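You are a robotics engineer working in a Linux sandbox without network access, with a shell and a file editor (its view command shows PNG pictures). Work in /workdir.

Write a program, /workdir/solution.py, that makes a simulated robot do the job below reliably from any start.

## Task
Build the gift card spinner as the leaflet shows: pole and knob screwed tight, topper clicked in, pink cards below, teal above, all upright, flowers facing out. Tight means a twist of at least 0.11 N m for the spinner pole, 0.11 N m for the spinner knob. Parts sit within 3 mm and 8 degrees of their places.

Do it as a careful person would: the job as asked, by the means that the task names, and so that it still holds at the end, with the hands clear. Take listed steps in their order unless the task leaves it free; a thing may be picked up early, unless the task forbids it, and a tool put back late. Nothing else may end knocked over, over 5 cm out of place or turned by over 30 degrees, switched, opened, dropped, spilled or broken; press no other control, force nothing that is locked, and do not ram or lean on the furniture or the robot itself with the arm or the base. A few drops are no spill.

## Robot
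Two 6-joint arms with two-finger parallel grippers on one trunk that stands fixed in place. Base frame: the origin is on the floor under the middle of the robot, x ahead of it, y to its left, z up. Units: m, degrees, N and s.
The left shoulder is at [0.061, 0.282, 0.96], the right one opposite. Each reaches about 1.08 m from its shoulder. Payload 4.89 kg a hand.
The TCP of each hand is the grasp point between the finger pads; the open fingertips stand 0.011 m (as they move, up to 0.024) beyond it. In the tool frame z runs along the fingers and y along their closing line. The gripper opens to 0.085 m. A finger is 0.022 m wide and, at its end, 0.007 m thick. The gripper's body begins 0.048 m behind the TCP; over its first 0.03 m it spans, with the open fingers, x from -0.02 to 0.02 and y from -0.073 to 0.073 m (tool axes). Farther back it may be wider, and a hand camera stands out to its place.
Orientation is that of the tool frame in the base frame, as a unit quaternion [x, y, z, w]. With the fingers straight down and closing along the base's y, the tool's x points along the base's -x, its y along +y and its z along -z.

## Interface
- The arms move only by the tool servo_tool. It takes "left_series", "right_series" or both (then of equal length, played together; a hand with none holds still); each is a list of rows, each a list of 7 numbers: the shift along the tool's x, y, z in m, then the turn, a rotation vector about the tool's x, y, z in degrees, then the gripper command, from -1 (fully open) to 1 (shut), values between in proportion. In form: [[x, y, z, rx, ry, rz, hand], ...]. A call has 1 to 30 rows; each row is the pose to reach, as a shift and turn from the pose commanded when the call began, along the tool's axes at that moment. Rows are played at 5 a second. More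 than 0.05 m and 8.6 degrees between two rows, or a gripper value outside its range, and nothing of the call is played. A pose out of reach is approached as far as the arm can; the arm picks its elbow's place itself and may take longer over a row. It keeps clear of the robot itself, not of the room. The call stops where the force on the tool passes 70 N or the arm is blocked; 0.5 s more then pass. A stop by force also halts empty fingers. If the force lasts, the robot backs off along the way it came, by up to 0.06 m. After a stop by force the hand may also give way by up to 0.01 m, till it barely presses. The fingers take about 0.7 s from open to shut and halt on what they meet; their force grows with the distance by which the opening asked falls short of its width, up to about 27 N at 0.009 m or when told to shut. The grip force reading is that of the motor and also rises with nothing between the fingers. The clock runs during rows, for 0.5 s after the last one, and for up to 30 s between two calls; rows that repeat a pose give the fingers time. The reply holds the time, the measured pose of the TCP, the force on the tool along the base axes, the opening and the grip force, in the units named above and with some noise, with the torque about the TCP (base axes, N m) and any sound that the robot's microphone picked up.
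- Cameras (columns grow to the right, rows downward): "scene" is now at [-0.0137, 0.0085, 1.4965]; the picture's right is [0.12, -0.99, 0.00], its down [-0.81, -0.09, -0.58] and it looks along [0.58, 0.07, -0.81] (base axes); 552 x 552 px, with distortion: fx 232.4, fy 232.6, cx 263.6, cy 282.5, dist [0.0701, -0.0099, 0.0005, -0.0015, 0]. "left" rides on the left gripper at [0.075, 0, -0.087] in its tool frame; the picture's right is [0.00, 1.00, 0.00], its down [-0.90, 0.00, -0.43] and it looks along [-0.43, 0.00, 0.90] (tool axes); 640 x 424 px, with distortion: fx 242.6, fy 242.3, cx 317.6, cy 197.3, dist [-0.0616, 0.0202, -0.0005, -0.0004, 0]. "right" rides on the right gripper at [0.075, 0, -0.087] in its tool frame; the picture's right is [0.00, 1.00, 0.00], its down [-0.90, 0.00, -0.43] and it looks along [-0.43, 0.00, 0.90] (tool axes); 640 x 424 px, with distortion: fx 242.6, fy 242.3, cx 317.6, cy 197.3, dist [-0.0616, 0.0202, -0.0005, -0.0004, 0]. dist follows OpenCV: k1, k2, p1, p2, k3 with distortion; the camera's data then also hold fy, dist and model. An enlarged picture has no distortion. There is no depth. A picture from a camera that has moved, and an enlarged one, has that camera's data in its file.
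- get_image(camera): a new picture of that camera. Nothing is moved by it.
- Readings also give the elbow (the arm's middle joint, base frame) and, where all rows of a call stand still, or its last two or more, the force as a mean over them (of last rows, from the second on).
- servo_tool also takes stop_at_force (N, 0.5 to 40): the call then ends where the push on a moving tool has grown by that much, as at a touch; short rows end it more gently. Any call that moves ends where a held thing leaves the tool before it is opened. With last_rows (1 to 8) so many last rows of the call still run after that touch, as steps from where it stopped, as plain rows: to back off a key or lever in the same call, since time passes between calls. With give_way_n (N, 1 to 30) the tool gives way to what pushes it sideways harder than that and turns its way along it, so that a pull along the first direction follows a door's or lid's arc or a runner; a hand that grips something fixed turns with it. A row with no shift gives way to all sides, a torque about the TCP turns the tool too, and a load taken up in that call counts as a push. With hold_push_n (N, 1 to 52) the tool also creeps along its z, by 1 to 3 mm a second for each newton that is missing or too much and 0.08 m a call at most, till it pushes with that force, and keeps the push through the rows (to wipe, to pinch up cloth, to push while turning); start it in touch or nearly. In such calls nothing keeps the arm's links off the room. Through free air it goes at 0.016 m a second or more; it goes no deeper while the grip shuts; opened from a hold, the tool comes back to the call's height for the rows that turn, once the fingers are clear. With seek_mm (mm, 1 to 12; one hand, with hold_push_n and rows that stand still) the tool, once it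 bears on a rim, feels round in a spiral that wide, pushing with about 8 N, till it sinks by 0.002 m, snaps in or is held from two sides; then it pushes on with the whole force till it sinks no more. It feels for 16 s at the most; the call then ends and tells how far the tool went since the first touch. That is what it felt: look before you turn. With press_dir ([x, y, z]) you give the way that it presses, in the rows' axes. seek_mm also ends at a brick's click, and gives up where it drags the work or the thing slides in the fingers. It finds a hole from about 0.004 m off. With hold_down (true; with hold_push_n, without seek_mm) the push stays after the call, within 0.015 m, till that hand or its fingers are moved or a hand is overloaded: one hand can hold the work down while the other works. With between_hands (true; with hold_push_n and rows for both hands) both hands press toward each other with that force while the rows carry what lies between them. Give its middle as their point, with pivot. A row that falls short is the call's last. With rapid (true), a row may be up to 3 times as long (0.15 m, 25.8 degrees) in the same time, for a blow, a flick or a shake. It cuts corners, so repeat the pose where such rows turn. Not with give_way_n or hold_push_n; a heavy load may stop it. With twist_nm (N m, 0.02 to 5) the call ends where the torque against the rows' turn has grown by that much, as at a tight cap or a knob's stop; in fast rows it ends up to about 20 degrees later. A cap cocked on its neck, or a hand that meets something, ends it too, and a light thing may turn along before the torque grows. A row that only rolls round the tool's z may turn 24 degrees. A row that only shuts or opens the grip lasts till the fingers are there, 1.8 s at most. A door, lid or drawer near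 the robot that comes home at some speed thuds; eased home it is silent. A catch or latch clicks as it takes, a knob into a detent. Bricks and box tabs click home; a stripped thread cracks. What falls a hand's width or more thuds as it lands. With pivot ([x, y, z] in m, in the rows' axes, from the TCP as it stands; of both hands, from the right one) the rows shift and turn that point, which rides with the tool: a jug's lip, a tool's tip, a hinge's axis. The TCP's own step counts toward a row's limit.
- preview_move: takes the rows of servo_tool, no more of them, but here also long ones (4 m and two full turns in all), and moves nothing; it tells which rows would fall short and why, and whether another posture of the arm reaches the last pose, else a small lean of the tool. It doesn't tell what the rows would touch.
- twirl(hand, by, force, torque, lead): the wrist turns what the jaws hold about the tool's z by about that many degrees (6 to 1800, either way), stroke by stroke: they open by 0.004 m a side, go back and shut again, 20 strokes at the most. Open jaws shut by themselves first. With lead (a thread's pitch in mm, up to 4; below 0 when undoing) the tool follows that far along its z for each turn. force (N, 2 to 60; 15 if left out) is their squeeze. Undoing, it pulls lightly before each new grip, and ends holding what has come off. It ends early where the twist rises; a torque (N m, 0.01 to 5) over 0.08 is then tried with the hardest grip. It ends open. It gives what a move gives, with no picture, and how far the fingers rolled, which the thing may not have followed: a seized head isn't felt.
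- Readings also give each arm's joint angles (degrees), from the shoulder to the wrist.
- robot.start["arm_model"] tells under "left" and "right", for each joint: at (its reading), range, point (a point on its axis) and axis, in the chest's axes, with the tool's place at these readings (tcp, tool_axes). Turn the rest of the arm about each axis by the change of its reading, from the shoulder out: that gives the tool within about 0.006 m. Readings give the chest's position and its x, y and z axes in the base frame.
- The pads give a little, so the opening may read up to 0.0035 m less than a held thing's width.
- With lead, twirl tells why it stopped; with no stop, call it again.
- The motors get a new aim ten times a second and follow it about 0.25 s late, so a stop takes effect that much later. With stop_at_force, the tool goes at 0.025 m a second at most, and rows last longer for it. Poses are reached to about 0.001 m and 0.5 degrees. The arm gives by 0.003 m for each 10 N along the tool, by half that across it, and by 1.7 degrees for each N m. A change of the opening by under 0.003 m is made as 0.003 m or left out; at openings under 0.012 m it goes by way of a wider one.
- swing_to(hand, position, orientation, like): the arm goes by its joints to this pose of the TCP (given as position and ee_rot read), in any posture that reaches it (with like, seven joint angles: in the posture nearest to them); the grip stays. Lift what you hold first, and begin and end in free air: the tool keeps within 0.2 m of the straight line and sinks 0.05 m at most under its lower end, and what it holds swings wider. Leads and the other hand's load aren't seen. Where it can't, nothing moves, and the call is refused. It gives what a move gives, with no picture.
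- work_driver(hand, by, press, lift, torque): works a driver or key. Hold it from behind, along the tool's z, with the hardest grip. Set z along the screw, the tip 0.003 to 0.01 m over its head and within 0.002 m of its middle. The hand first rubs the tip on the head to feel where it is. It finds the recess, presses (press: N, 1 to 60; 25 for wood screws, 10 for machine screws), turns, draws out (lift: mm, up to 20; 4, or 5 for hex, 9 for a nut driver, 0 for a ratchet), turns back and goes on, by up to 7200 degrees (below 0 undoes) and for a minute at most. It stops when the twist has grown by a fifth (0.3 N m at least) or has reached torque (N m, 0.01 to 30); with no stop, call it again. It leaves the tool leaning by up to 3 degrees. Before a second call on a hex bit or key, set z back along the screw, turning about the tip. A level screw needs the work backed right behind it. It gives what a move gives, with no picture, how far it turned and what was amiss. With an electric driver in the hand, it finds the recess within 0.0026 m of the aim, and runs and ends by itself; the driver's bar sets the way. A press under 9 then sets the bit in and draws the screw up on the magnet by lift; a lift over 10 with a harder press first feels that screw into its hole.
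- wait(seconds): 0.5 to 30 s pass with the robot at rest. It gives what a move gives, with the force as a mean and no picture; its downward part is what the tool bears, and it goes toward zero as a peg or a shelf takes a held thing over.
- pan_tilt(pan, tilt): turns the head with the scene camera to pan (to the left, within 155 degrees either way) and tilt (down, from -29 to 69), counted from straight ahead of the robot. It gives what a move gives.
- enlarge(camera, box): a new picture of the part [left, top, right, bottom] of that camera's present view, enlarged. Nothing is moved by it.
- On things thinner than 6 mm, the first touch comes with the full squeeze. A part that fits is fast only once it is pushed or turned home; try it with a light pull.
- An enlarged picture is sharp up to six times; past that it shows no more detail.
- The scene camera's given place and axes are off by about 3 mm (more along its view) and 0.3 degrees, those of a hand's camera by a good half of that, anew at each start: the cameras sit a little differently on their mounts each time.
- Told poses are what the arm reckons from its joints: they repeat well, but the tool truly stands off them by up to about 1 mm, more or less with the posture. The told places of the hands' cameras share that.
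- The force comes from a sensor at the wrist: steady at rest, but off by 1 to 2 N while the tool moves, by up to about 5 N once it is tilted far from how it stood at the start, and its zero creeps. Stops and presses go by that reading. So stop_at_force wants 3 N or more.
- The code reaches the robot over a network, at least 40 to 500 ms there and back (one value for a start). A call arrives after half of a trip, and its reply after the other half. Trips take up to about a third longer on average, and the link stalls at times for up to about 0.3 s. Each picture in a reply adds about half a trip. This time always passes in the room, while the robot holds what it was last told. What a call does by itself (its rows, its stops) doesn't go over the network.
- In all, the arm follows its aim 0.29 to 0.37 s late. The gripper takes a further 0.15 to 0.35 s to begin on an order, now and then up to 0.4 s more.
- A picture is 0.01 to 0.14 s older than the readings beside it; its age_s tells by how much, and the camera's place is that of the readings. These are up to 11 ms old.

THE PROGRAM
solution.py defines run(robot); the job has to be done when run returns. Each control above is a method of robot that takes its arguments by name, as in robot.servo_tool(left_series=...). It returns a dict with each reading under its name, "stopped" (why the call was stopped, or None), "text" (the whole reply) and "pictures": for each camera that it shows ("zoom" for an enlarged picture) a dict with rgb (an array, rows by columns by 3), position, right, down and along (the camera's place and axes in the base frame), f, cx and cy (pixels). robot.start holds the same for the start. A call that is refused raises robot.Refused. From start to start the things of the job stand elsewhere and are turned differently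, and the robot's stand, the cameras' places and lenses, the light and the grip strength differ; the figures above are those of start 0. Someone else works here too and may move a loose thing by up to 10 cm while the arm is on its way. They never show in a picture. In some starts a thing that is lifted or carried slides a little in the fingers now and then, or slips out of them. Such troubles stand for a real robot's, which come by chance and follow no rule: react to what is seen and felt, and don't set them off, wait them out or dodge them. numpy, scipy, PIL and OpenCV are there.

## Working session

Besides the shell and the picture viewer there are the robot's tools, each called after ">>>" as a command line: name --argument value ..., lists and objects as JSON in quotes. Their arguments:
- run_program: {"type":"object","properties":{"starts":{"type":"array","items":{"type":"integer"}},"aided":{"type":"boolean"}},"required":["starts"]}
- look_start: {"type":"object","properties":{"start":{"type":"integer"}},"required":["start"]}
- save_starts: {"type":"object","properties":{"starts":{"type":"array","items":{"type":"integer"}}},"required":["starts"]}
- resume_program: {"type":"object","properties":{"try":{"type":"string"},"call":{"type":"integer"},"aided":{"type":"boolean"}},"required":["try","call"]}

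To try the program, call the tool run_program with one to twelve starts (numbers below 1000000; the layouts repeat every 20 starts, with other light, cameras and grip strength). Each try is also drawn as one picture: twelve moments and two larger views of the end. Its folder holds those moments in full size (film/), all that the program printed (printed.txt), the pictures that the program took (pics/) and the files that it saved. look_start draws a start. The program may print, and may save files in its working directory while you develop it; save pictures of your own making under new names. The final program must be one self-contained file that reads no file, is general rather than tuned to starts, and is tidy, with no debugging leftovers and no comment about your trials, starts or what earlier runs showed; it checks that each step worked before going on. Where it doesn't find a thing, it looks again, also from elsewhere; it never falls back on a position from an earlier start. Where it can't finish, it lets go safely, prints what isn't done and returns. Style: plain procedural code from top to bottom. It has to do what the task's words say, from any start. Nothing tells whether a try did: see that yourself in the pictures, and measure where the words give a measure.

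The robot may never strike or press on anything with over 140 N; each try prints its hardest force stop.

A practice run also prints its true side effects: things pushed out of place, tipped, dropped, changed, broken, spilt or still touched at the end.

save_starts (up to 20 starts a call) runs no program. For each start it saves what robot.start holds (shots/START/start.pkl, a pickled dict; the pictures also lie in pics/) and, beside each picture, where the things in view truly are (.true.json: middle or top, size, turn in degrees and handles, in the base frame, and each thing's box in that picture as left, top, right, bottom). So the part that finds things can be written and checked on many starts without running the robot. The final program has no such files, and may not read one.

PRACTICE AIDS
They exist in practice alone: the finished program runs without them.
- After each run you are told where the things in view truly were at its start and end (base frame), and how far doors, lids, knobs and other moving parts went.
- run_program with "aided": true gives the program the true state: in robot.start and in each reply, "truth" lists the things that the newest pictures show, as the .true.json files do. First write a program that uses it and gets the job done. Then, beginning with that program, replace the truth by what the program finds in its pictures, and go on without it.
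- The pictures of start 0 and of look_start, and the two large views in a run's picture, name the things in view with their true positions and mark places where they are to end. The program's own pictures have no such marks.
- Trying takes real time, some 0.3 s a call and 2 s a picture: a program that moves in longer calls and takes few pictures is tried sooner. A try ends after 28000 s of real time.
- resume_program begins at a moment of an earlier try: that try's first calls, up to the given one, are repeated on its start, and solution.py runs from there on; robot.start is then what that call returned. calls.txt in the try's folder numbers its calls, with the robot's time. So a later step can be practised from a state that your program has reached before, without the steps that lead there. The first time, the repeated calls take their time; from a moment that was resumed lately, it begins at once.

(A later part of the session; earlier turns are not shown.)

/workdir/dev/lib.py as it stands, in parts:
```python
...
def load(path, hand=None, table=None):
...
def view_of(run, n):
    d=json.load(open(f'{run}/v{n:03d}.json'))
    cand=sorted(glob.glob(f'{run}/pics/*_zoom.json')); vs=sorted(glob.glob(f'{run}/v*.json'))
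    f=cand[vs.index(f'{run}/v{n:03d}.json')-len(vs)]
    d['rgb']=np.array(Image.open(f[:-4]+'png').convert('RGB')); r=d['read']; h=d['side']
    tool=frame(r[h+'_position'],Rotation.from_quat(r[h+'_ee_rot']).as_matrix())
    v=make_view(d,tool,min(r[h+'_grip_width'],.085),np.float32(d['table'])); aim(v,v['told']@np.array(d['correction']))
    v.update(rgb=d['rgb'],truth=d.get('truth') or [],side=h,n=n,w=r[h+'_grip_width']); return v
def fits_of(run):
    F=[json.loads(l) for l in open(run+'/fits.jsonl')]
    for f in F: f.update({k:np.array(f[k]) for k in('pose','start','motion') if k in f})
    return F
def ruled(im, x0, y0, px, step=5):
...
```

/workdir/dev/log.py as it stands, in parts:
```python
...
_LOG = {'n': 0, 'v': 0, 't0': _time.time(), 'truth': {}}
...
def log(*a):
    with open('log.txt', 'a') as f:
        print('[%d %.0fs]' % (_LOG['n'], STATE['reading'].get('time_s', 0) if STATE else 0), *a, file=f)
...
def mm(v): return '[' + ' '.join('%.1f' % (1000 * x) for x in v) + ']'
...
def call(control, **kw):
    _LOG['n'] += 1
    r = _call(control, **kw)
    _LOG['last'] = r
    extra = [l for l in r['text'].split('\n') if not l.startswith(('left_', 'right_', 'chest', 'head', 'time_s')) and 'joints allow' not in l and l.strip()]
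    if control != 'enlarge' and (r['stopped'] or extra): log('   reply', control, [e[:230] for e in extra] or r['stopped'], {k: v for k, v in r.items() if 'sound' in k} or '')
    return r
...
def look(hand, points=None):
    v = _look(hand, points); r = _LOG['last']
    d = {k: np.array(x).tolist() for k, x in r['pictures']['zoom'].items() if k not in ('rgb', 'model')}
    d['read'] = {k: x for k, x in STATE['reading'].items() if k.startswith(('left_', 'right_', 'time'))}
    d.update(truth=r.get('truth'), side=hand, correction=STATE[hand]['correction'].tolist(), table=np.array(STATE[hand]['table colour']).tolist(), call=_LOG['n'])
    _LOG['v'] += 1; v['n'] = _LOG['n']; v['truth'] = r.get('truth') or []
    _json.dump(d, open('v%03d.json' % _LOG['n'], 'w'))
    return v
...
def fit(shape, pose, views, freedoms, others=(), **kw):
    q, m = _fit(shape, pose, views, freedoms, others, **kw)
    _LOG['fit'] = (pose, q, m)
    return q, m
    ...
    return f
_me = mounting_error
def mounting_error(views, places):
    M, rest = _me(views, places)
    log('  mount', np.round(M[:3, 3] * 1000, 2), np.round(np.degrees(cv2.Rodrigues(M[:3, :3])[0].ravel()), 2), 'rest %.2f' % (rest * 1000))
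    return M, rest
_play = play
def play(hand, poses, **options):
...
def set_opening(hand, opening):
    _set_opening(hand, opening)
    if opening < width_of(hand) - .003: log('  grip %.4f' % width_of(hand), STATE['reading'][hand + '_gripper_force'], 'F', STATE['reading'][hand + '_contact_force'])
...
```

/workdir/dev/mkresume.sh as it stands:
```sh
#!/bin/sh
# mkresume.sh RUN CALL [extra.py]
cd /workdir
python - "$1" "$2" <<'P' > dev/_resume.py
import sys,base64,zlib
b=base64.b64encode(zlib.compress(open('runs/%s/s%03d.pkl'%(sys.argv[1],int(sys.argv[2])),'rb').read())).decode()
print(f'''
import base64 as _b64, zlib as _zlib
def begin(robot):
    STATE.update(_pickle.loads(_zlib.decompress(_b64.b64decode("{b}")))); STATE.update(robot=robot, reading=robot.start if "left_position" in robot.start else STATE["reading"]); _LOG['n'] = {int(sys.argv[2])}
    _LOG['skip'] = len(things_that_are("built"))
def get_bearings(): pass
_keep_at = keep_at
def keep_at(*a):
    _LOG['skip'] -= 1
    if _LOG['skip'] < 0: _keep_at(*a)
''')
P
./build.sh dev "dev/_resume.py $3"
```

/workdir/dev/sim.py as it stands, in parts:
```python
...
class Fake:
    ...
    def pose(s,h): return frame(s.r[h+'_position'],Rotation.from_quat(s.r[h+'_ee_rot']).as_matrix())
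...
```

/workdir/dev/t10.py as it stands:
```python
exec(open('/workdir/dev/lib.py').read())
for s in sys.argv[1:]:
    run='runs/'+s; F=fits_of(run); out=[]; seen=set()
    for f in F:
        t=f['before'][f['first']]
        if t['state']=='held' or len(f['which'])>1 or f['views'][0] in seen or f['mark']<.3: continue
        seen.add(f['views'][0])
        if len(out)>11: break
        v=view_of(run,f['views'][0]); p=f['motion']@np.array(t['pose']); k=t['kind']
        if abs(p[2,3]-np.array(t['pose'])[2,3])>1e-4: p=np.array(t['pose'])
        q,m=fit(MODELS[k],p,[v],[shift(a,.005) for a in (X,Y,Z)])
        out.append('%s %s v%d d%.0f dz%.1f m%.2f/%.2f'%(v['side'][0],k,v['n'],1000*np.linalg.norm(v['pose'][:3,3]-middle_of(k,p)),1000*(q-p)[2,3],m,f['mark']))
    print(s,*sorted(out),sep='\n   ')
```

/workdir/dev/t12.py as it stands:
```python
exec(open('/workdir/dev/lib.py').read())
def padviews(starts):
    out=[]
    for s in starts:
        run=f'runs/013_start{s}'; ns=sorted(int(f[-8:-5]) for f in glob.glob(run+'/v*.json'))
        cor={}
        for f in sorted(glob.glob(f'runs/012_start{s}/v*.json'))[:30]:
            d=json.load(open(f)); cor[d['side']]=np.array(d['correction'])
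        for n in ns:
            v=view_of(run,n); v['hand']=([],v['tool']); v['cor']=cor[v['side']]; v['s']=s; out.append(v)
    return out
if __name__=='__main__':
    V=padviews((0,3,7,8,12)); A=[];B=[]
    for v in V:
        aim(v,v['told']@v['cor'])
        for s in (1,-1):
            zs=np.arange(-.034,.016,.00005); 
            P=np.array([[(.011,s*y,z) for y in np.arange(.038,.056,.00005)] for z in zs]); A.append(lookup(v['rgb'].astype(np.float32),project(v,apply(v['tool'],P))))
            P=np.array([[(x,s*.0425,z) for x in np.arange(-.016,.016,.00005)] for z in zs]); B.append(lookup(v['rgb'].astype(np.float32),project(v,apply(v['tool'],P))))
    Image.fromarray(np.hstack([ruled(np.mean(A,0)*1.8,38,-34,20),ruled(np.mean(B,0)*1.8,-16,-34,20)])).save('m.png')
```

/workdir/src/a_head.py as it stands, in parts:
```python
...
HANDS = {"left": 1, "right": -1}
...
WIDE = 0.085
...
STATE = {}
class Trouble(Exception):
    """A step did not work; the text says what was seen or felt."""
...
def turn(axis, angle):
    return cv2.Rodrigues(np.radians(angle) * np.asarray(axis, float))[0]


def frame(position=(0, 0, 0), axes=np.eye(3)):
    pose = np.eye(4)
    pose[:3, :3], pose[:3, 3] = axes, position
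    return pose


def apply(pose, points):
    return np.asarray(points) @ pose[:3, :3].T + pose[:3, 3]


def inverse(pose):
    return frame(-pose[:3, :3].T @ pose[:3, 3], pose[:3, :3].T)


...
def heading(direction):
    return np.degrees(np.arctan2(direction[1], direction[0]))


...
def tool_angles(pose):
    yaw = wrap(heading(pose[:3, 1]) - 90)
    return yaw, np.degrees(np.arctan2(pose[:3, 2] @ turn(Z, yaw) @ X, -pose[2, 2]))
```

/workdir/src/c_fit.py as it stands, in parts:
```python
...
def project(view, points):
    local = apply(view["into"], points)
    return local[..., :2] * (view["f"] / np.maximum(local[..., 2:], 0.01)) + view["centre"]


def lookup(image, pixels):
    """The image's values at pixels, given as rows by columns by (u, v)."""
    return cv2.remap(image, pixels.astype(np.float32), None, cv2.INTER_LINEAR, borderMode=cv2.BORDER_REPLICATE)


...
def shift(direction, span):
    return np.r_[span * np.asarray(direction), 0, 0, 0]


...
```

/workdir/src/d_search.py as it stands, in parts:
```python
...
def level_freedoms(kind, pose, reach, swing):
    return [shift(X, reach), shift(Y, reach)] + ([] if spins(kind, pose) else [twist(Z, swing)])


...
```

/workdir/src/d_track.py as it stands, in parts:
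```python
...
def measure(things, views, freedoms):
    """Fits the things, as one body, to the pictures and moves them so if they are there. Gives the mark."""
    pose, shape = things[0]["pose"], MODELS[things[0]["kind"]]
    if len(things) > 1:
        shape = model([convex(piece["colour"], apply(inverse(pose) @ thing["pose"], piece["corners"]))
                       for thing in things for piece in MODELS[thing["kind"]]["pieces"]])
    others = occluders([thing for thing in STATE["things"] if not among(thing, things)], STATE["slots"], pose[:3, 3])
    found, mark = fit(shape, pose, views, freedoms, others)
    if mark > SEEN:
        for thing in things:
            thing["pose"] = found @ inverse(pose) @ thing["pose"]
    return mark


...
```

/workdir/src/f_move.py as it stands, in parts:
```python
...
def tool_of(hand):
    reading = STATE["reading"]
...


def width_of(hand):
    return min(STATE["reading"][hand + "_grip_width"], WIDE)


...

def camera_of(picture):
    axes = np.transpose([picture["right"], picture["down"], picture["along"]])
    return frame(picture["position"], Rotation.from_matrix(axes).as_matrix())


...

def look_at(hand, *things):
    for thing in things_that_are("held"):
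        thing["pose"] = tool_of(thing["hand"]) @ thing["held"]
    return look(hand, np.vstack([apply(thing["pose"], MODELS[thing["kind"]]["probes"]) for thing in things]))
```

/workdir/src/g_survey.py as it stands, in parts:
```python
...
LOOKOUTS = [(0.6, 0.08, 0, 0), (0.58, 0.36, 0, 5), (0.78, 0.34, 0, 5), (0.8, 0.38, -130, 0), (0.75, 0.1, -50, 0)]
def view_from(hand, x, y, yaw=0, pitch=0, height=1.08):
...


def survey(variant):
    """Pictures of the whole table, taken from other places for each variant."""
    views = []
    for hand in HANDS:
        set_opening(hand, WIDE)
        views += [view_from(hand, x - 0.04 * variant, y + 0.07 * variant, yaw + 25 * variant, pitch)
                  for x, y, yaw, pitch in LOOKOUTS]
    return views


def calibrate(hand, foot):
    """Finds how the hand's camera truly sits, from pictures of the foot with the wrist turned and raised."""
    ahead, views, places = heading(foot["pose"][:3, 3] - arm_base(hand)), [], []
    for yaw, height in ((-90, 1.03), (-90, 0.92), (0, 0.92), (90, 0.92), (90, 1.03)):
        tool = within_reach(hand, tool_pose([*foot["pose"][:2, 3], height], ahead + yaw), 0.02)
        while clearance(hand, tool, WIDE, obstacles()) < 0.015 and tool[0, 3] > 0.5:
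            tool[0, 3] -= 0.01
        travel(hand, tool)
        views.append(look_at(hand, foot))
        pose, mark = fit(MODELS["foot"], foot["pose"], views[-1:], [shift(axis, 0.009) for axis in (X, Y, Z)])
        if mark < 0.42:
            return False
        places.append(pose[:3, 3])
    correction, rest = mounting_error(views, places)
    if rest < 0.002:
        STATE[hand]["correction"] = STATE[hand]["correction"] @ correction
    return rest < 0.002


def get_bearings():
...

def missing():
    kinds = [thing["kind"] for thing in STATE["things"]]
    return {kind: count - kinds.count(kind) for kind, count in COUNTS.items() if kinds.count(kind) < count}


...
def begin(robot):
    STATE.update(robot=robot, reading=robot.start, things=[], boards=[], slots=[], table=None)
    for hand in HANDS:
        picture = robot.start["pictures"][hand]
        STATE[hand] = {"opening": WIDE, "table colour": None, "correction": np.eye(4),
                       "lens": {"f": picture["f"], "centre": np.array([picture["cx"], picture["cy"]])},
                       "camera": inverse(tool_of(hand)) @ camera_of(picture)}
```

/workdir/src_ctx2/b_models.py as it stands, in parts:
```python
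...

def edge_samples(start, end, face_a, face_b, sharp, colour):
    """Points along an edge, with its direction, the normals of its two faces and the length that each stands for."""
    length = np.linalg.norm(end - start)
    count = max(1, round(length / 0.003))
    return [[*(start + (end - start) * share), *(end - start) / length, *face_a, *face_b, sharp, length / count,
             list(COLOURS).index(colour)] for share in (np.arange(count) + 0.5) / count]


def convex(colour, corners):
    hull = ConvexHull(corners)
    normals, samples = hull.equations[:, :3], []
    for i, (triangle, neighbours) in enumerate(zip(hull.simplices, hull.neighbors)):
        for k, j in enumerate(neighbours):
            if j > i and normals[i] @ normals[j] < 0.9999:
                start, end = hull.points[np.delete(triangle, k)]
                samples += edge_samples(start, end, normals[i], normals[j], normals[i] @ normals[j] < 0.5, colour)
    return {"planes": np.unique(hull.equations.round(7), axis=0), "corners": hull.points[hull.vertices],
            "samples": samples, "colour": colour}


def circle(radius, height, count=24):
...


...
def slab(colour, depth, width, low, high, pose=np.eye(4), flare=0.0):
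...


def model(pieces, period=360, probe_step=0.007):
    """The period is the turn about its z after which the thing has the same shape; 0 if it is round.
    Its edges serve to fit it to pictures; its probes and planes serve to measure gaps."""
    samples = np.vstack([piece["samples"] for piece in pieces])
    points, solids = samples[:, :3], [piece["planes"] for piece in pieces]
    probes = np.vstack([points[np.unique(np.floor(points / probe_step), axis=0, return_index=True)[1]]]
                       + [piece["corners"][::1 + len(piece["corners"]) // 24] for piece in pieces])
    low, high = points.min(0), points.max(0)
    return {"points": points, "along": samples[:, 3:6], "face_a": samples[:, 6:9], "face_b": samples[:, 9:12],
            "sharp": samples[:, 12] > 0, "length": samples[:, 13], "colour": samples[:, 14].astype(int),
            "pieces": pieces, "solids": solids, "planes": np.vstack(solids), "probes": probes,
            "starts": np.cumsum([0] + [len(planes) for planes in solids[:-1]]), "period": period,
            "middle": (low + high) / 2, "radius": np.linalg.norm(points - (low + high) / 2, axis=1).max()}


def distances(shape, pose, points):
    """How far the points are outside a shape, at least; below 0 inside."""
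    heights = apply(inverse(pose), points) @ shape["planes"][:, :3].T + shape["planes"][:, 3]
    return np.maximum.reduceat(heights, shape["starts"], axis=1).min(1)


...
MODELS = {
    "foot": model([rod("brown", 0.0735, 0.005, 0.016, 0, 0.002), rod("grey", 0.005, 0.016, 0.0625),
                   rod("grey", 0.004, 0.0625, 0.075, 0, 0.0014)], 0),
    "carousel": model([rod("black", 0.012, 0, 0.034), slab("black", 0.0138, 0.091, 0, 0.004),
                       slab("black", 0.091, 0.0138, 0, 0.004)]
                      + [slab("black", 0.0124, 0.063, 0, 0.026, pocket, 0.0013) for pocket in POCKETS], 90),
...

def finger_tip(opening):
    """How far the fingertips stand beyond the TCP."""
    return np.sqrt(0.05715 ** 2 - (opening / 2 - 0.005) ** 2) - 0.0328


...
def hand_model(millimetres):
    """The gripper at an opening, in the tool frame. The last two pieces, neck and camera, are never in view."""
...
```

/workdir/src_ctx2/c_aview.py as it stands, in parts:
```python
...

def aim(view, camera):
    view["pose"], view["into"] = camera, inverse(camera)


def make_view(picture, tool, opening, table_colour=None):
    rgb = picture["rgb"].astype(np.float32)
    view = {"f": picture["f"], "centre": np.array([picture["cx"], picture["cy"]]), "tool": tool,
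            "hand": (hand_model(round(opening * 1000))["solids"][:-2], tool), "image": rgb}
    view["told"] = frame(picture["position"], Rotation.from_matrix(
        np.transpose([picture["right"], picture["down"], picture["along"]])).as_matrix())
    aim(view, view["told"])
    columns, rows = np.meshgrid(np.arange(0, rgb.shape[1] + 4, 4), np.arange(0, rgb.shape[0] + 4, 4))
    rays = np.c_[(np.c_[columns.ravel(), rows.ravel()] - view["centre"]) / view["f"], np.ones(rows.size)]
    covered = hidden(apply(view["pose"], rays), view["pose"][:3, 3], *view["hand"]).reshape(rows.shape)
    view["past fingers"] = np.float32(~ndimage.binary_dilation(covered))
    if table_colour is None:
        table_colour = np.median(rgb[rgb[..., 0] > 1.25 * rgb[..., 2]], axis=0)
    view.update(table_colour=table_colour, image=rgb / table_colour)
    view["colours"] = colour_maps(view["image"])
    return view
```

View /workdir/m.png

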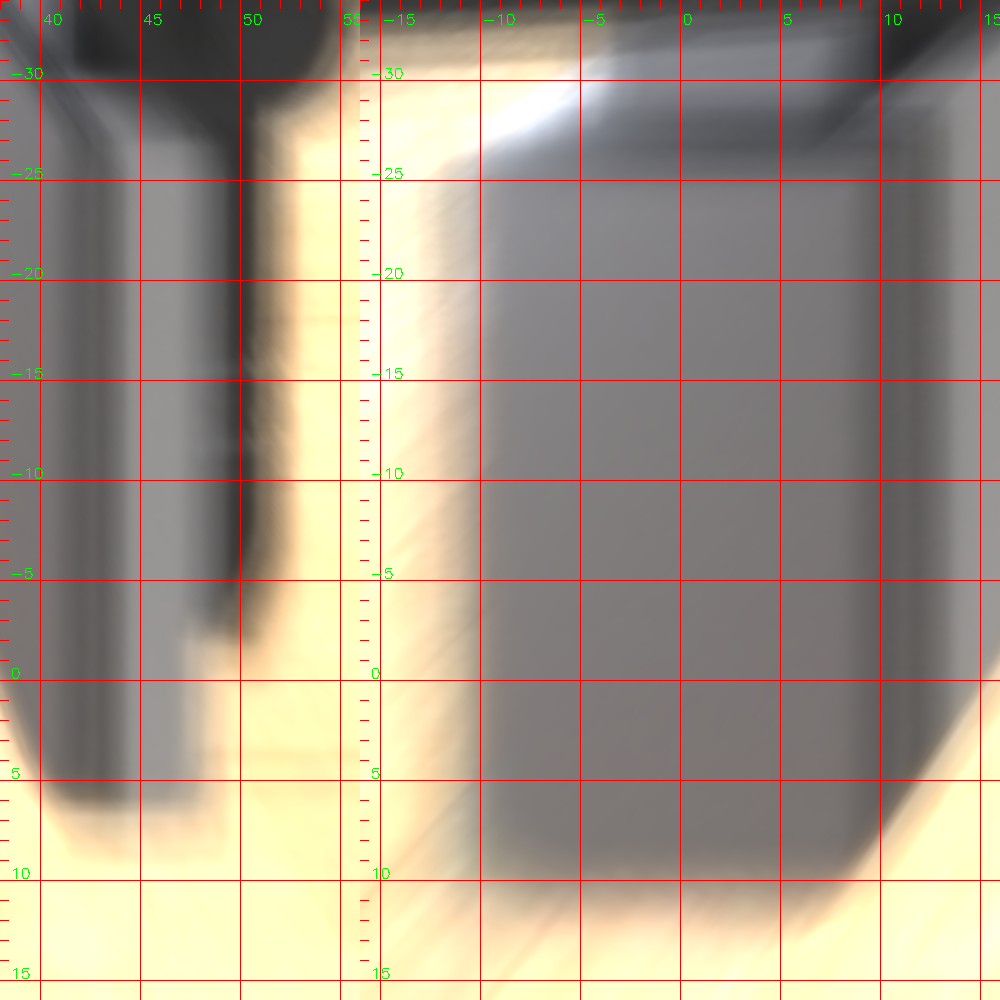

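```bash
cd /workdir && rm -rf src_ctx3 && cp -r src src_ctx3 && python - <<'E'
import re
p='/workdir/src/b_models.py'; s=open(p).read()
s=s.replace('''def edge_samples(start, end, face_a, face_b, sharp, colour):
    """Points along an edge, with its direction, the normals of its two faces and the length that each stands for."""
    length = np.linalg.norm(end - start)
    count = max(1, round(length / 0.003))
''','''def edge_samples(start, end, face_a, face_b, sharp, colour):
    """Points along an edge, with its direction, the normals of its two faces and the length that each stands for."""
    length = np.linalg.norm(end - start)
    count = max(1, round(length / 0.0025))
''')
s=s.replace('''def convex(colour, corners):''','''def line(face, corners):
    """A line that shows on a face, such as the rim of a hole."""
    return [sample for start, end in itertools.pairwise(np.array(corners))
            for sample in edge_samples(start, end, face, face, True, "grey")]


def hoop(radius, height, face=Z):
    return line(face, circle(radius, height)[np.arange(-1, 24)])


def convex(colour, corners):''')
s=s.replace('''def model(pieces, period=360, probe_step=0.007):''','''def model(pieces, period=360, lines=(), probe_step=0.007):''')
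s=s.replace('''samples = np.vstack([piece["samples"] for piece in pieces])''','''samples = np.vstack([piece["samples"] for piece in pieces] + list(lines))''')
s=s.replace('''def distances(shape, pose, points):''','''def joined(shapes, poses):
    """The edges and solids of several shapes, each at its pose, as one shape."""
    pairs = list(zip(shapes, poses))
    whole = {key: np.concatenate([shape[key] for shape in shapes]) for key in ("sharp", "length", "colour")}
    for key in ("along", "face_a", "face_b"):
        whole[key] = np.vstack([shape[key] @ pose[:3, :3].T for shape, pose in pairs])
    whole["points"] = np.vstack([apply(pose, shape["points"]) for shape, pose in pairs])
    whole["solids"] = [planes @ inverse(pose) for shape, pose in pairs for planes in shape["solids"]]
    return {**whole, "middle": apply(poses[0], shapes[0]["middle"])}


def distances(shape, pose, points):''')
open(p,'w').write(s)
p='/workdir/src/d_track.py'; s=open(p).read()
s=s.replace('''    pose, shape = things[0]["pose"], MODELS[things[0]["kind"]]
    if len(things) > 1:
        shape = model([convex(piece["colour"], apply(inverse(pose) @ thing["pose"], piece["corners"]))
                       for thing in things for piece in MODELS[thing["kind"]]["pieces"]])
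''','''    pose = things[0]["pose"]
    shape = joined([MODELS[thing["kind"]] for thing in things], [inverse(pose) @ thing["pose"] for thing in things])
''')
open(p,'w').write(s)
E
cat > dev/t13.py <<'E'
__name__='x'; exec(open('/workdir/dev/t12.py').read())
def pads(a=42.4,b=43.5,c=48.5,top=-27,low=7.3,far=-11):
    L=[]
    for s in (1,-1):
        f=lambda P:np.array(P)*[.001,.001*s,.001]
        L+=[line(X,f([(11,b,top+1),(11,b,low)])),line(X,f([(11,b,low),(11,c,low),(11,c,top),(11,b,top)])),line(-s*Y,f([(far,a,-24),(far,a,4)]))]
    m=model([slab('black',.001,.001,-.2,-.199)],360,L); m['middle']=np.zeros(3); return m
V=padviews((0,3,7,8,12,10)); A=[];B=[];E=[]
M=pads(*map(float,sys.argv[1:]))
for v in V:
    q,m=fit(M,v['tool'],[v],[shift(a,.005) for a in v['tool'][:3,:3].T],rounds=4)
    d=(inverse(v['tool'])@q)[:3,3]
    old=apply(inverse(v['tool'])@v['told']@inverse(v['cor'])@inverse(v['told'])@v['tool'],np.zeros(3))
    print(v['s'],v['side'][0],(d*1000).round(2),'foot',(old*1000).round(2),'%.2f'%m); E.append(d-old)
    for s in (1,-1):
        zs=np.arange(-.034,.016,.00005)
        P=np.stack(np.broadcast_arrays(.011,s*np.arange(.038,.056,.00005)[None],zs[:,None]),-1); A.append(lookup(v['rgb'].astype(np.float32),project(v,apply(q,P))))
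        P=np.stack(np.broadcast_arrays(np.arange(-.016,.016,.00005)[None],s*.0425,zs[:,None]),-1); B.append(lookup(v['rgb'].astype(np.float32),project(v,apply(q,P))))
print(np.mean(E[:20],0)*1000,np.std(E[:20],0)*1000)
Image.fromarray(np.hstack([ruled(np.mean(A,0)*1.8,38,-34,20),ruled(np.mean(B,0)*1.8,-16,-34,20)])).save('m.png')
E
python dev/t13.py
```

```text
0 l [ 0.1   1.56 -1.37] foot [-0.19  0.92 -1.45] 0.55
0 l [ 0.21  1.29 -0.87] foot [-0.19  0.92 -1.45] 0.54
0 r [ 1.16  1.08 -1.15] foot [ 1.74  0.1  -1.32] 0.54
0 r [ 1.55  1.29 -1.49] foot [ 1.74  0.1  -1.32] 0.55
3 l [ 2.55  0.07 -1.4 ] foot [ 2.01  0.39 -0.4 ] 0.54
3 l [ 2.77  0.04 -1.33] foot [ 2.01  0.39 -0.4 ] 0.54
3 r [ 1.11 -0.18 -1.52] foot [ 1.42  0.62 -1.94] 0.53
3 r [ 0.98  0.05 -1.86] foot [ 1.42  0.62 -1.94] 0.53
7 l [ 2.74  0.68 -1.76] foot [ 2.89  0.85 -1.32] 0.54
7 l [ 2.36  0.77 -1.77] foot [ 2.89  0.85 -1.32] 0.55
7 r [0.92 2.11 4.93] foot [-1.25  0.37  2.99] 0.38
7 r [-2.5  -0.61  3.87] foot [-1.25  0.37  2.99] 0.55
8 l [1.37 2.68 0.08] foot [1.44 1.85 0.84] 0.53
8 l [ 1.5   2.59 -2.48] foot [1.44 1.85 0.84] 0.48
8 r [-2.08  1.    0.2 ] foot [-0.3   0.88 -0.01] 0.53
8 r [-1.98  1.    0.43] foot [-0.3   0.88 -0.01] 0.53
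12 l [ 0.02 -1.63  0.84] foot [-0.76 -0.73  1.18] 0.53
12 l [ 0.06 -0.89  1.32] foot [-0.76 -0.73  1.18] 0.53
12 r [0.98 0.11 2.81] foot [-0.64 -0.3   2.85] 0.54
12 r [ 0.62 -0.05  2.92] foot [-0.64 -0.3   2.85] 0.55
10 l [ 1.94 -1.47 -1.57] foot [ 0.64 -1.67  0.34] 0.54
10 l [ 1.76 -1.45 -0.81] foot [ 0.64 -1.68  0.34] 0.54
10 r [ 2.45 -0.38  1.42] foot [-0.11  0.71  4.38] 0.52
10 r [ 2.27 -0.42  1.65] foot [-0.11  0.72  4.38] 0.53
[ 0.0863  0.1518 -0.1216] [0.9928 0.7089 0.9755]
```

View /workdir/m.png

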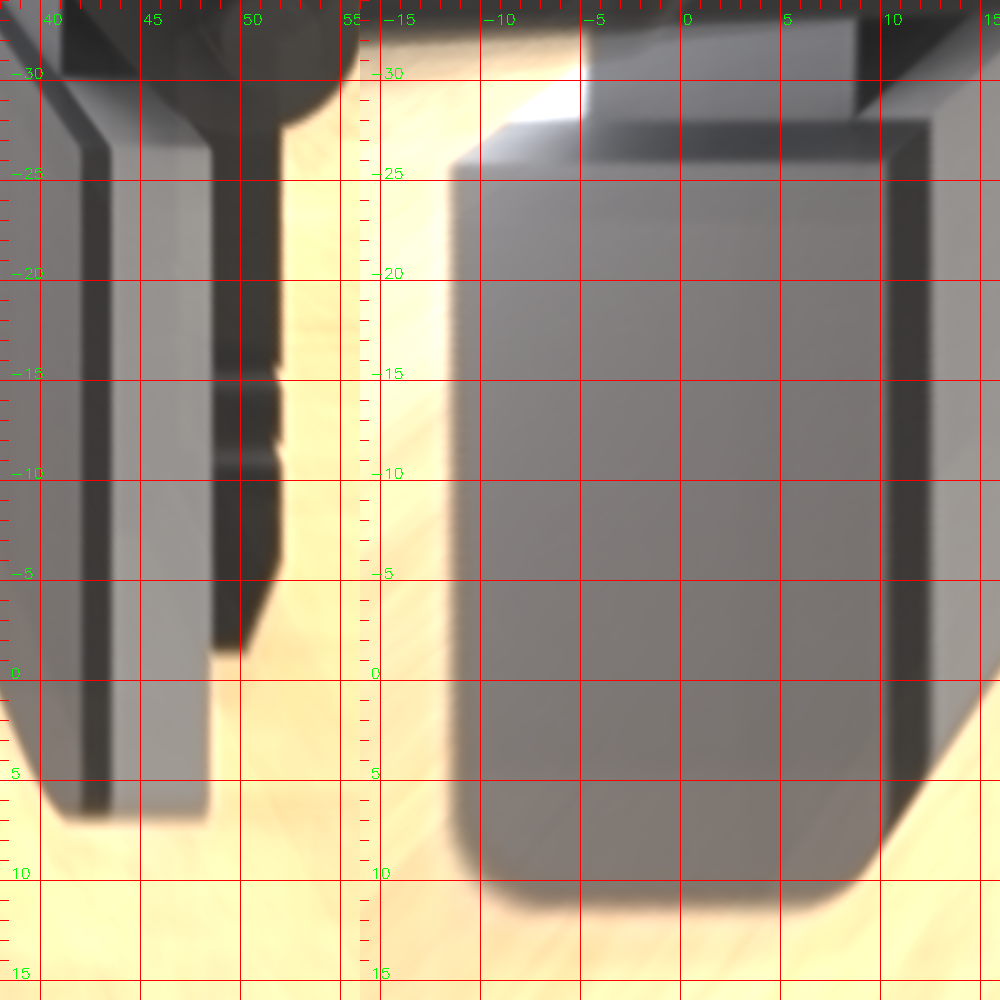

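```bash
cd /workdir && cat > dev/t13.py <<'E'
__name__='x'; exec(open('/workdir/dev/t12.py').read())
L=[]
for s in (1,-1):
    f=lambda P:np.array(P)*[.001,.001*s,.001]
    L+=[line(X,f([(11,43.55,-26),(11,43.55,7),(11,48.55,7),(11,48.55,-26)])),line(X,f([(11,52.1,-27),(11,52.1,-6)])),
        line(-s*Y,f([(10.4,42.5,6),(10.4,42.5,-25.9),(-11.35,42.5,-25.9),(-11.35,42.5,7)])), line(-s*Y,f([(-7,42.5,11.4),(6,42.5,11.4)]))]
M=model([slab('black',.001,.001,-.2,-.199)],360,L); M['middle']=np.zeros(3)
V=padviews((0,3,7,8,12,10)); E=[]
C=[inverse(v['tool'])@v['told'] for v in V]; print('mount',np.mean([c[:3,3] for c in C],0)*1000,np.std([c[:3,3] for c in C],0)*1000)
R=Rotation.from_matrix([c[:3,:3] for c in C]); print(R.mean().as_matrix(),(R.mean().inv()*R).as_rotvec(degrees=True).std(0))
C0=frame(np.mean([c[:3,3] for c in C],0),R.mean().as_matrix())
for v in V:
    t=v['told']@inverse(C0)
    q,m=fit(M,t,[v],[shift(a,.006) for a in t[:3,:3].T],rounds=4)
    d=(inverse(t)@q)[:3,3]
    old=apply(inverse(t)@v['told']@inverse(v['cor'])@inverse(v['told'])@t,np.zeros(3))
    print(v['s'],v['side'][0],(d*1000).round(2),'foot',(old*1000).round(2),'%.2f'%m); E.append(d-old)
print(np.mean(E[:20],0)*1000,np.std(E[:20],0)*1000)
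E
python dev/t13.py; python - <<'E'
import json
d=json.load(open('/workdir/runs/013_start7/'+sorted(__import__('os').listdir('/workdir/runs/013_start7'))[-1])); print({k:d[k] for k in ('position','right','down','along','f','cx','cy')}); print({k:v for k,v in d['read'].items() if 'right' in k})
E
```

```text
mount [ 74.7529  -0.0356 -86.6357] [0.8737 0.6449 0.2347]
[[-0.0004 -0.9025 -0.4307]
 [ 1.     -0.0002 -0.0006]
 [ 0.0005 -0.4307  0.9025]] [0.0729 0.0521 0.0679]
0 l [-0.06  0.92 -1.63] foot [-0.19  0.92 -1.45] 0.54
0 l [-0.33  0.9  -1.14] foot [-0.19  0.92 -1.45] 0.54
0 r [ 1.89  0.04 -1.21] foot [ 1.74  0.1  -1.32] 0.53
0 r [ 1.97  0.06 -1.38] foot [ 1.74  0.1  -1.32] 0.55
3 l [ 2.6   0.36 -1.48] foot [ 2.01  0.39 -0.4 ] 0.53
3 l [ 2.59  0.34 -1.48] foot [ 2.01  0.39 -0.4 ] 0.53
3 r [ 1.49  0.78 -1.83] foot [ 1.43  0.62 -1.94] 0.52
3 r [ 1.57  0.8  -1.96] foot [ 1.43  0.62 -1.94] 0.53
7 l [ 2.66  0.66 -1.81] foot [ 2.89  0.85 -1.31] 0.55
7 l [ 2.65  0.67 -1.82] foot [ 2.89  0.85 -1.31] 0.55
7 r [-1.44  0.16  3.82] foot [-1.25  0.37  2.99] 0.50
7 r [-1.59  0.2   4.04] foot [-1.25  0.37  2.99] 0.54
8 l [1.52 1.71 0.22] foot [1.44 1.85 0.84] 0.54
8 l [1.51 1.69 0.24] foot [1.44 1.85 0.84] 0.53
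8 r [-0.32  0.64  0.31] foot [-0.3   0.88 -0.01] 0.53
8 r [-0.6   0.67  0.73] foot [-0.3   0.88 -0.01] 0.54
12 l [-0.54 -1.1   1.21] foot [-0.76 -0.73  1.18] 0.54
12 l [-0.6  -1.1   1.32] foot [-0.76 -0.73  1.18] 0.54
12 r [-0.4   0.06  3.09] foot [-0.64 -0.3   2.85] 0.54
12 r [-0.56  0.09  3.38] foot [-0.64 -0.3   2.85] 0.54
10 l [ 1.37 -1.16 -1.38] foot [ 0.64 -1.67  0.34] 0.54
10 l [ 1.18 -1.17 -1.07] foot [ 0.64 -1.67  0.34] 0.54
10 r [0.89 0.28 1.92] foot [-0.11  0.72  4.37] 0.51
10 r [0.96 0.28 1.7 ] foot [-0.11  0.72  4.37] 0.53
[ 0.0632 -0.0668 -0.0121] [0.2487 0.2044 0.5734]
{'position': [0.5263, -0.2006, 1.1665], 'right': [-0.0006, 1.0, 0.0003], 'down': [0.9027, 0.0004, 0.4304], 'along': [0.4304, 0.0007, -0.9027], 'f': 417.5, 'cx': 315.0, 'cy': 60.6}
{'right_position': [0.6001, -0.1996, 1.0797], 'right_ee_rot': [0.0, 1.0, 0.0, 0.0], 'right_contact_force': [0.2, 0.0, -0.3], 'right_mean force': [0.18, 0.51, -0.07], 'right_moment': [0.01, 0.02, -0.01], 'right_grip_width': 0.0852, 'right_gripper_force': 0.1, 'right_joint angles': [8.9, 10.8, 0.0, 87.4, 98.2, 90.0, 8.9], 'right_elbow': [0.138, -0.4011, 1.377]}
```

```bash
cd /workdir && cat > dev/t14.py <<'E'
exec(open('/workdir/dev/lib.py').read())
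run='runs/'+sys.argv[1]
C0=frame([.075,0,-.087],turn(Y,-25.51)@turn(Z,90)); print(C0[:3,:3])
for f in sorted(glob.glob(run+'/v*.json'))[int(sys.argv[2]):int(sys.argv[3])]:
    d=json.load(open(f)); h=d['side']; r=d['read']
    t=frame(r[h+'_position'],Rotation.from_quat(r[h+'_ee_rot']).as_matrix()); c=camera_of(d); t2=c@inverse(C0)
    print(f[-8:-5],h[0],t[:3,3].round(3),np.round(tool_angles(t)),'base',((t2-t)[:3,3]*1000).round(1),'tool',((inverse(t)@t2)[:3,3]*1000).round(1),Rotation.from_matrix((inverse(t)@t2)[:3,:3]).as_rotvec(degrees=True).round(2))
E
python dev/t14.py 012_start8 0 40 | cut -c1-140
```

```text
[[ 0.     -0.9025 -0.4307]
 [ 1.      0.      0.    ]
 [ 0.     -0.4307  0.9025]]
003 l [0.66 0.06 1.08] [ 0. -0.] base [ 0.3  0.7 -0.9] tool [-0.3  0.7  0.9] [-0.03 -0.05  0.02]
005 l [0.76  0.1   1.081] [ 0. 10.] base [ 0.5  0.6 -0.6] tool [-0.4  0.6  0.7] [ 0.03  0.   -0.02]
008 l [0.714 0.022 1.03 ] [-121.    0.] base [ 0.5  0.6 -0.5] tool [0.8 0.2 0.5] [-0.11  0.05 -0.07]
010 l [0.714 0.022 0.919] [-121.    0.] base [ 0.7  0.4 -0.6] tool [0.7 0.4 0.6] [-0.08 -0.02 -0.07]
012 l [0.714 0.022 0.92 ] [-31.   0.] base [ 0.4  0.8 -0.9] tool [0.1 0.9 0.9] [ 0.01 -0.08 -0.06]
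014 l [0.715 0.022 0.92 ] [58.  0.] base [ 0.5  0.3 -0.5] tool [-0.6 -0.3  0.5] [ 0.02 -0.02 -0.04]
016 l [0.714 0.021 1.03 ] [59. -0.] base [ 0.5  0.7 -0.5] tool [-0.9 -0.1  0.5] [ 0.07 -0.09 -0.01]
019 r [ 0.659 -0.06   1.08 ] [-0.  0.] base [ 1.8  0.6 -0.4] tool [-1.8  0.6  0.4] [ 0.04 -0.06 -0.08]
021 r [ 0.76  -0.099  1.08 ] [ 0. 10.] base [ 1.7  0.4 -0.2] tool [-1.6  0.4  0.5] [-0.05 -0.05 -0.03]
023 r [0.718 0.021 1.03 ] [-56.  -0.] base [ 2.   0.3 -0.3] tool [-0.9  1.8  0.3] [-0.03 -0.08 -0.01]
025 r [0.718 0.02  0.92 ] [-56.  -0.] base [ 1.8  0.3 -0.1] tool [-0.8  1.7  0.1] [-0.05 -0.08 -0.02]
027 r [0.718 0.02  0.92 ] [34. -0.] base [ 1.9  0.4 -0.1] tool [-1.8 -0.8  0.1] [ 0.   -0.12 -0.05]
029 r [0.718 0.02  0.92 ] [124.   0.] base [ 1.9  0.1 -0.2] tool [ 0.9 -1.6  0.2] [ 0.07  0.05 -0.11]
031 r [0.718 0.02  1.03 ] [124.   0.] base [ 1.7  0.2 -0.3] tool [ 0.8 -1.5  0.3] [-0.04  0.08 -0.09]
035 l [0.597 0.079 1.082] [-0.  0.] base [ 0.4  0.9 -0.5] tool [-0.3  0.9  0.5] [-0.   -0.05 -0.05]
037 l [0.582 0.36  1.081] [-0.  5.] base [ 0.2  0.4 -0.6] tool [-0.2  0.4  0.6] [ 0.05  0.01 -0.03]
039 l [0.779 0.34  1.081] [0. 5.] base [ 0.4  0.7 -0.4] tool [-0.4  0.7  0.4] [ 0.02 -0.11  0.01]
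042 l [0.8   0.381 1.08 ] [-130.    0.] base [ 0.6  0.4 -0.8] tool [0.7 0.2 0.8] [-0.08  0.05 -0.1 ]
044 l [0.75  0.1   1.079] [-50.   0.] base [ 0.5  0.4 -0.5] tool [-0.   0.7  0.5] [ 0.03 -0.03 -0.07]
048 r [ 0.602 -0.081  1.078] [ 0. -0.] base [ 1.5  0.5 -0.3] tool [-1.5  0.5  0.3] [-0.04 -0.05 -0.05]
050 r [ 0.578 -0.36   1.081] [-0.  5.] base [ 1.9  0.5 -0.4] tool [-1.9  0.5  0.6] [-0.02 -0.03 -0.05]
052 r [ 0.781 -0.34   1.08 ] [-0.  5.] base [ 1.7  0.7 -0.7] tool [-1.6  0.7  0.9] [-0.   -0.05 -0.03]
055 r [ 0.8   -0.38   1.079] [130.   0.] base [ 2.   0.2 -0.6] tool [ 1.1 -1.6  0.6] [ 0.04  0.12 -0.06]
057 r [ 0.748 -0.1    1.08 ] [50.  0.] base [ 1.8  0.1 -0.3] tool [-1.2 -1.3  0.3] [ 0.04 -0.03 -0.05]
062 l [0.522 0.048 0.788] [-30.  -0.] base [ 0.5  0.4 -0.4] tool [-0.2  0.6  0.4] [-0.07  0.01 -0.02]
065 l [0.521 0.048 0.767] [-30.   0.] base [ 0.3  0.9 -0.8] tool [0.2 0.9 0.8] [-0.08 -0.14 -0.08]
069 l [0.716 0.02  0.855] [-30.   1.] base [ 0.4  0.5 -0.5] tool [-0.1  0.6  0.5] [ 0.01  0.02 -0.11]
070 l [0.716 0.02  0.855] [-30.   1.] base [ 0.4  0.5 -0.4] tool [-0.1  0.6  0.4] [ 0.01  0.02 -0.11]
072 l [0.716 0.02  0.85 ] [-30.   6.] base [ 0.4  0.6 -0.5] tool [-0.   0.8  0.5] [-0.03 -0.08 -0.05]
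073 l [0.716 0.02  0.85 ] [-30.   6.] base [ 0.4  0.6 -0.6] tool [0.  0.8 0.6] [-0.04 -0.07 -0.05]
```

```bash
cd /workdir
python - <<'E'
def sub(p,a,b,n=1):
    p='/workdir/src/'+p; s=open(p).read(); assert s.count(a)>=1,(p,a); open(p,'w').write(s.replace(a,b))
def cut(p,a,b,new=''):
    p='/workdir/src/'+p; s=open(p).read(); i=s.index(a); j=s.index(b,i) if b else len(s); open(p,'w').write(s[:i]+new+s[j:])
cut('c_fit.py','def mounting_error',None)
cut('c_aview.py','def aim(view','    columns, rows','''def make_view(picture, tool, mount, opening, table_colour):
    rgb, camera = picture["rgb"].astype(np.float32), tool @ mount
    view = {"f": picture["f"], "centre": np.array([picture["cx"], picture["cy"]]), "pose": camera,
            "into": inverse(camera), "tool": tool, "hand": (hand_model(round(opening * 1000))["solids"][:-2], tool)}
''')
cut('f_move.py','def camera_of','def look_at','''def camera_axes(picture):
    return Rotation.from_matrix(np.transpose([picture["right"], picture["down"], picture["along"]])).as_matrix()


def look(hand, points=None):
    """An enlarged picture that takes in the points, or all that is seen before the fingers."""
    state, box = STATE[hand], [106, 0, 534, 284]
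    if points is not None:
        pixels = project({**state["lens"], "into": inverse(tool_of(hand) @ state["mount"])}, points)
        middle = np.clip((pixels.min(0) + pixels.max(0)) / 2, [54, 36], [586, 388])
        half = np.maximum(0.55 * np.ptp(pixels, axis=0) + 12, [54, 36])
        box = [int(value) for value in np.clip([*middle - half, *middle + half], 0, [640, 424] * 2)]
    picture = call("enlarge", camera=hand, box=box)["pictures"]["zoom"]
    tool = frame(tool_of(hand)[:3, 3], camera_axes(picture) @ state["mount"][:3, :3].T)
    view = make_view(picture, tool, state["mount"], width_of(hand), state["table colour"])
    state["table colour"] = view["table_colour"]
    return view


''')
cut('g_survey.py','def calibrate','def missing','''def calibrate(hand):
    """Finds how the hand's camera truly sits, from a picture of the open finger pads."""
    set_opening(hand, WIDE)
    for lookout in LOOKOUTS:
        view_from(hand, *lookout)
        view = {**look(hand, apply(tool_of(hand), PADS["points"])), "hand": ([], np.eye(4))}
        freedoms = [shift(axis, 0.005) for axis in view["tool"][:3, :3].T]
        tool, mark = max((fit(PADS, view["tool"] @ frame(depth * Z), [view], freedoms, rounds=4)
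                          for depth in (-0.004, 0, 0.004)), key=lambda result: result[1])
        if mark > 0.45:
            STATE[hand]["mount"] = inverse(tool) @ view["pose"]
            return
    raise Trouble(f"the {hand} camera does not show its fingers")


''')
cut('g_survey.py','        STATE[hand] = {"opening"',None,'''        STATE[hand] = {"opening": WIDE, "table colour": None,
                       "lens": {"f": picture["f"], "centre": np.array([picture["cx"], picture["cy"]])},
                       "mount": inverse(tool_of(hand)) @ frame(picture["position"], camera_axes(picture))}


''')
sub('j_job.py','        get_bearings()\n','        for hand in HANDS:\n            calibrate(hand)\n')
sub('b_models.py','''def finger_tip(opening):''','''# The edges of the wide open finger pads that the hand's camera sees, in the tool frame.
PAD_LINES = [(X, [(11, 43.55, -26), (11, 43.55, 7), (11, 48.55, 7), (11, 48.55, -26)]),
             (X, [(11, 52.1, -27), (11, 52.1, -6)]), (-Y, [(-7, 42.5, 11.4), (6, 42.5, 11.4)]),
             (-Y, [(10.4, 42.5, 6), (10.4, 42.5, -25.9), (-11.35, 42.5, -25.9), (-11.35, 42.5, 7)])]
PADS = model([slab("black", 0.04, 0.076, -0.085, -0.048) | {"samples": np.zeros((0, 15))}],
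             lines=[line(face * mirror, np.array(corners) * mirror / 1000)
                    for face, corners in PAD_LINES for mirror in ([1, 1, 1], [1, -1, 1])])


def finger_tip(opening):''')
# dev
p='/workdir/dev/log.py'; s=open(p).read()
s=s.replace("correction=STATE[hand]['correction'].tolist()","mount=STATE[hand]['mount'].tolist()")
i=s.index('_me = mounting_error'); j=s.index('_play = play')
s=s[:i]+'''_calibrate = calibrate
def calibrate(hand):
    _calibrate(hand); log('  mount', hand, mm(STATE[hand]['mount'][:3, 3]), '%.2f' % _LOG['fit'][2])
'''+s[j:]
open(p,'w').write(s)
p='/workdir/dev/mkresume.sh'; s=open(p).read(); open(p,'w').write(s.replace('def get_bearings(): pass','def calibrate(hand): pass'))
p='/workdir/dev/lib.py'; s=open(p).read()
i=s.index("    tool=frame(r[h+'_position'],Rotation.from_quat(r[h+'_ee_rot']).as_matrix())\n    v=make_view(d,tool,min"); j=s.index("    v.update(rgb=d['rgb']")
s=s[:i]+'''    M=np.array(d['mount']) if 'mount' in d else frame(np.array([.07475,0,-.08664])-OLD.get(run.split('start')[1]+h[0],np.zeros(3))*np.array(.001),turn(Y,-25.51)@turn(Z,90))
    v=make_view(d,frame(r[h+'_position'],camera_axes(d)@M[:3,:3].T),M,min(r[h+'_grip_width'],.085),np.float32(d['table']))
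'''+s[j:]+'''OLD={'0l':(-.2,.91,-1.4),'0r':(1.93,.05,-1.3),'3l':(2.6,.35,-1.48),'3r':(1.53,.79,-1.9),'7l':(2.65,.67,-1.8),'7r':(-1.5,.18,3.9),'8l':(1.5,1.7,.23),'8r':(-.45,.65,.5),'12l':(-.57,-1.1,1.27),'12r':(-.48,.07,3.2),'10l':(1.28,-1.16,-1.2),'10r':(.92,.28,1.8)}
'''
open(p,'w').write(s)
E
cat src/c_aview.py | tail -18; python dev/t10.py 012_start10 012_start7 012_start3 012_start12 012_start0 012_start8| paste -sd' ' | sed 's/012_/\n012_/g' | tr -s ' '
```

```text
            "pale": expit((0.1 - np.abs(red)) / 0.03) * expit((0.18 - np.abs(blue + 0.03)) / 0.03)}


def make_view(picture, tool, mount, opening, table_colour):
    rgb, camera = picture["rgb"].astype(np.float32), tool @ mount
    view = {"f": picture["f"], "centre": np.array([picture["cx"], picture["cy"]]), "pose": camera,
            "into": inverse(camera), "tool": tool, "hand": (hand_model(round(opening * 1000))["solids"][:-2], tool)}
    columns, rows = np.meshgrid(np.arange(0, rgb.shape[1] + 4, 4), np.arange(0, rgb.shape[0] + 4, 4))
    rays = np.c_[(np.c_[columns.ravel(), rows.ravel()] - view["centre"]) / view["f"], np.ones(rows.size)]
    covered = hidden(apply(view["pose"], rays), view["pose"][:3, 3], *view["hand"]).reshape(rows.shape)
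    view["past fingers"] = np.float32(~ndimage.binary_dilation(covered))
    if table_colour is None:
        table_colour = np.median(rgb[rgb[..., 0] > 1.25 * rgb[..., 2]], axis=0)
    view.update(table_colour=table_colour, image=rgb / table_colour)
    view["colours"] = colour_maps(view["image"])
    return view



012_start10 l foot v109 d169 dz0.1 m0.65/0.60 l foot v112 d128 dz0.2 m0.67/0.56 l foot v148 d175 dz-0.2 m0.57/0.60 l foot v154 d133 dz-1.1 m0.64/0.64 l ring v124 d145 dz0.2 m0.85/0.81 l ring v127 d128 dz0.2 m0.81/0.78 l ring v139 d148 dz0.7 m0.82/0.71 l ring v142 d128 dz-0.3 m0.71/0.61 l ring v155 d148 dz0.5 m0.83/0.91 r carousel v60 d161 dz-0.6 m0.57/0.36 r carousel v93 d159 dz-0.8 m0.58/0.36 r carousel v96 d132 dz-0.7 m0.53/0.37 
012_start7 l foot v84 d175 dz-0.8 m0.59/0.70 l foot v90 d132 dz-0.6 m0.65/0.67 l ring v62 d144 dz-0.3 m0.61/0.61 l ring v65 d127 dz-0.9 m0.51/0.51 l ring v76 d146 dz-0.2 m0.63/0.63 l ring v79 d129 dz-1.1 m0.56/0.55 l ring v91 d147 dz-0.4 m0.53/0.58 r carousel v100 d136 dz-0.9 m0.52/0.46 r carousel v113 d162 dz-0.7 m0.58/0.58 r carousel v97 d163 dz-1.3 m0.53/0.44 r pole v116 d206 dz-0.7 m0.45/0.44 r pole v120 d136 dz-0.5 m0.43/0.43 
012_start3 l ring v129 d145 dz-0.1 m0.57/0.57 l ring v132 d127 dz-0.4 m0.32/0.32 l ring v165 d146 dz-0.3 m0.58/0.58 l ring v168 d128 dz-0.6 m0.30/0.31 l ring v201 d146 dz-0.4 m0.66/0.66 l ring v204 d127 dz-0.7 m0.31/0.31 l ring v93 d145 dz-0.6 m0.61/0.60 l ring v96 d127 dz-0.4 m0.33/0.33 r carousel v60 d157 dz-0.6 m0.57/0.56 r carousel v63 d129 dz-0.7 m0.54/0.54 r foot v74 d169 dz0.2 m0.63/0.63 r foot v77 d128 dz0.2 m0.64/0.63 
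012_start12 r foot v77 d181 dz-0.1 m0.53/0.59 r foot v80 d180 dz0.2 m0.59/0.59 r foot v89 d155 dz-0.2 m0.62/0.64 r ring v61 d152 dz0.0 m0.68/0.68 r ring v64 d134 dz-0.4 m0.46/0.45 
012_start0 l foot v61 d171 dz0.0 m0.71/0.70 l foot v64 d129 dz-0.1 m0.70/0.69 l foot v83 d176 dz0.2 m0.57/0.67 l ring v75 d147 dz-0.0 m0.60/0.60 l ring v78 d131 dz-1.8 m0.51/0.55 
012_start8 l foot v70 d177 dz-0.5 m0.60/0.70 l foot v73 d169 dz-0.4 m0.62/0.71 l ring v62 d147 dz-0.5 m0.63/0.63 l ring v65 d130 dz-1.4 m0.58/0.58
```

```bash
cd /workdir && cat > dev/t15.py <<'E'
exec(open('/workdir/dev/lib.py').read())
def closeups(kind, runs, most=14):
    out=[]
    for run in runs:
        seen=set(); k=0
        for f in fits_of(run):
            t=f['before'][f['first']]
            if t['kind']!=kind or t['state']!='loose' or f['views'][0] in seen or f['mark']<.3 or len(f['freedoms'])<2 or k>3: continue
            seen.add(f['views'][0]); v=view_of(run,f['views'][0]); p=f['motion']@np.array(t['pose']); k+=1
            q,m=fit(MODELS[kind],p,[v],level_freedoms(kind,p,.004,3)+[shift(Z,.002)],rounds=4); out.append((v,q,m))
    return out
def rect(C,z,half,px,fold=360):
    t=np.arange(-half,half,1/px)/1000; P=np.stack(np.broadcast_arrays(t[None],t[:,None],z/1000),-1); A=[]
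    for v,q,m in C:
        yaw=heading(apply(inverse(q),v['pose'][:3,3])); yaw=yaw if fold==0 else round(yaw/fold)*fold
        im=lookup(v['rgb'].astype(np.float32),project(v,apply(q@frame(axes=turn(Z,yaw)),P))); A.append(im/im.mean())
    return np.mean(A,0)
if __name__=='__main__':
    R=sorted(glob.glob('runs/012_*')); C=closeups('ring',R); K=closeups('carousel',R); print(len(C),len(K))
    a=ruled(rect(C,12,17,20,0)*130,-17,-17,20); b=ruled(rect(K,34,17,20,90)*130,-17,-17,20); c=ruled(rect(K,26,64,8,90)*150,-64,-64,8,10)
    Image.fromarray(np.hstack([cv2.resize(np.vstack([a,b]),(512,1024)),c])).save('m.png')
E
python dev/t15.py
```

```text
18 8
```

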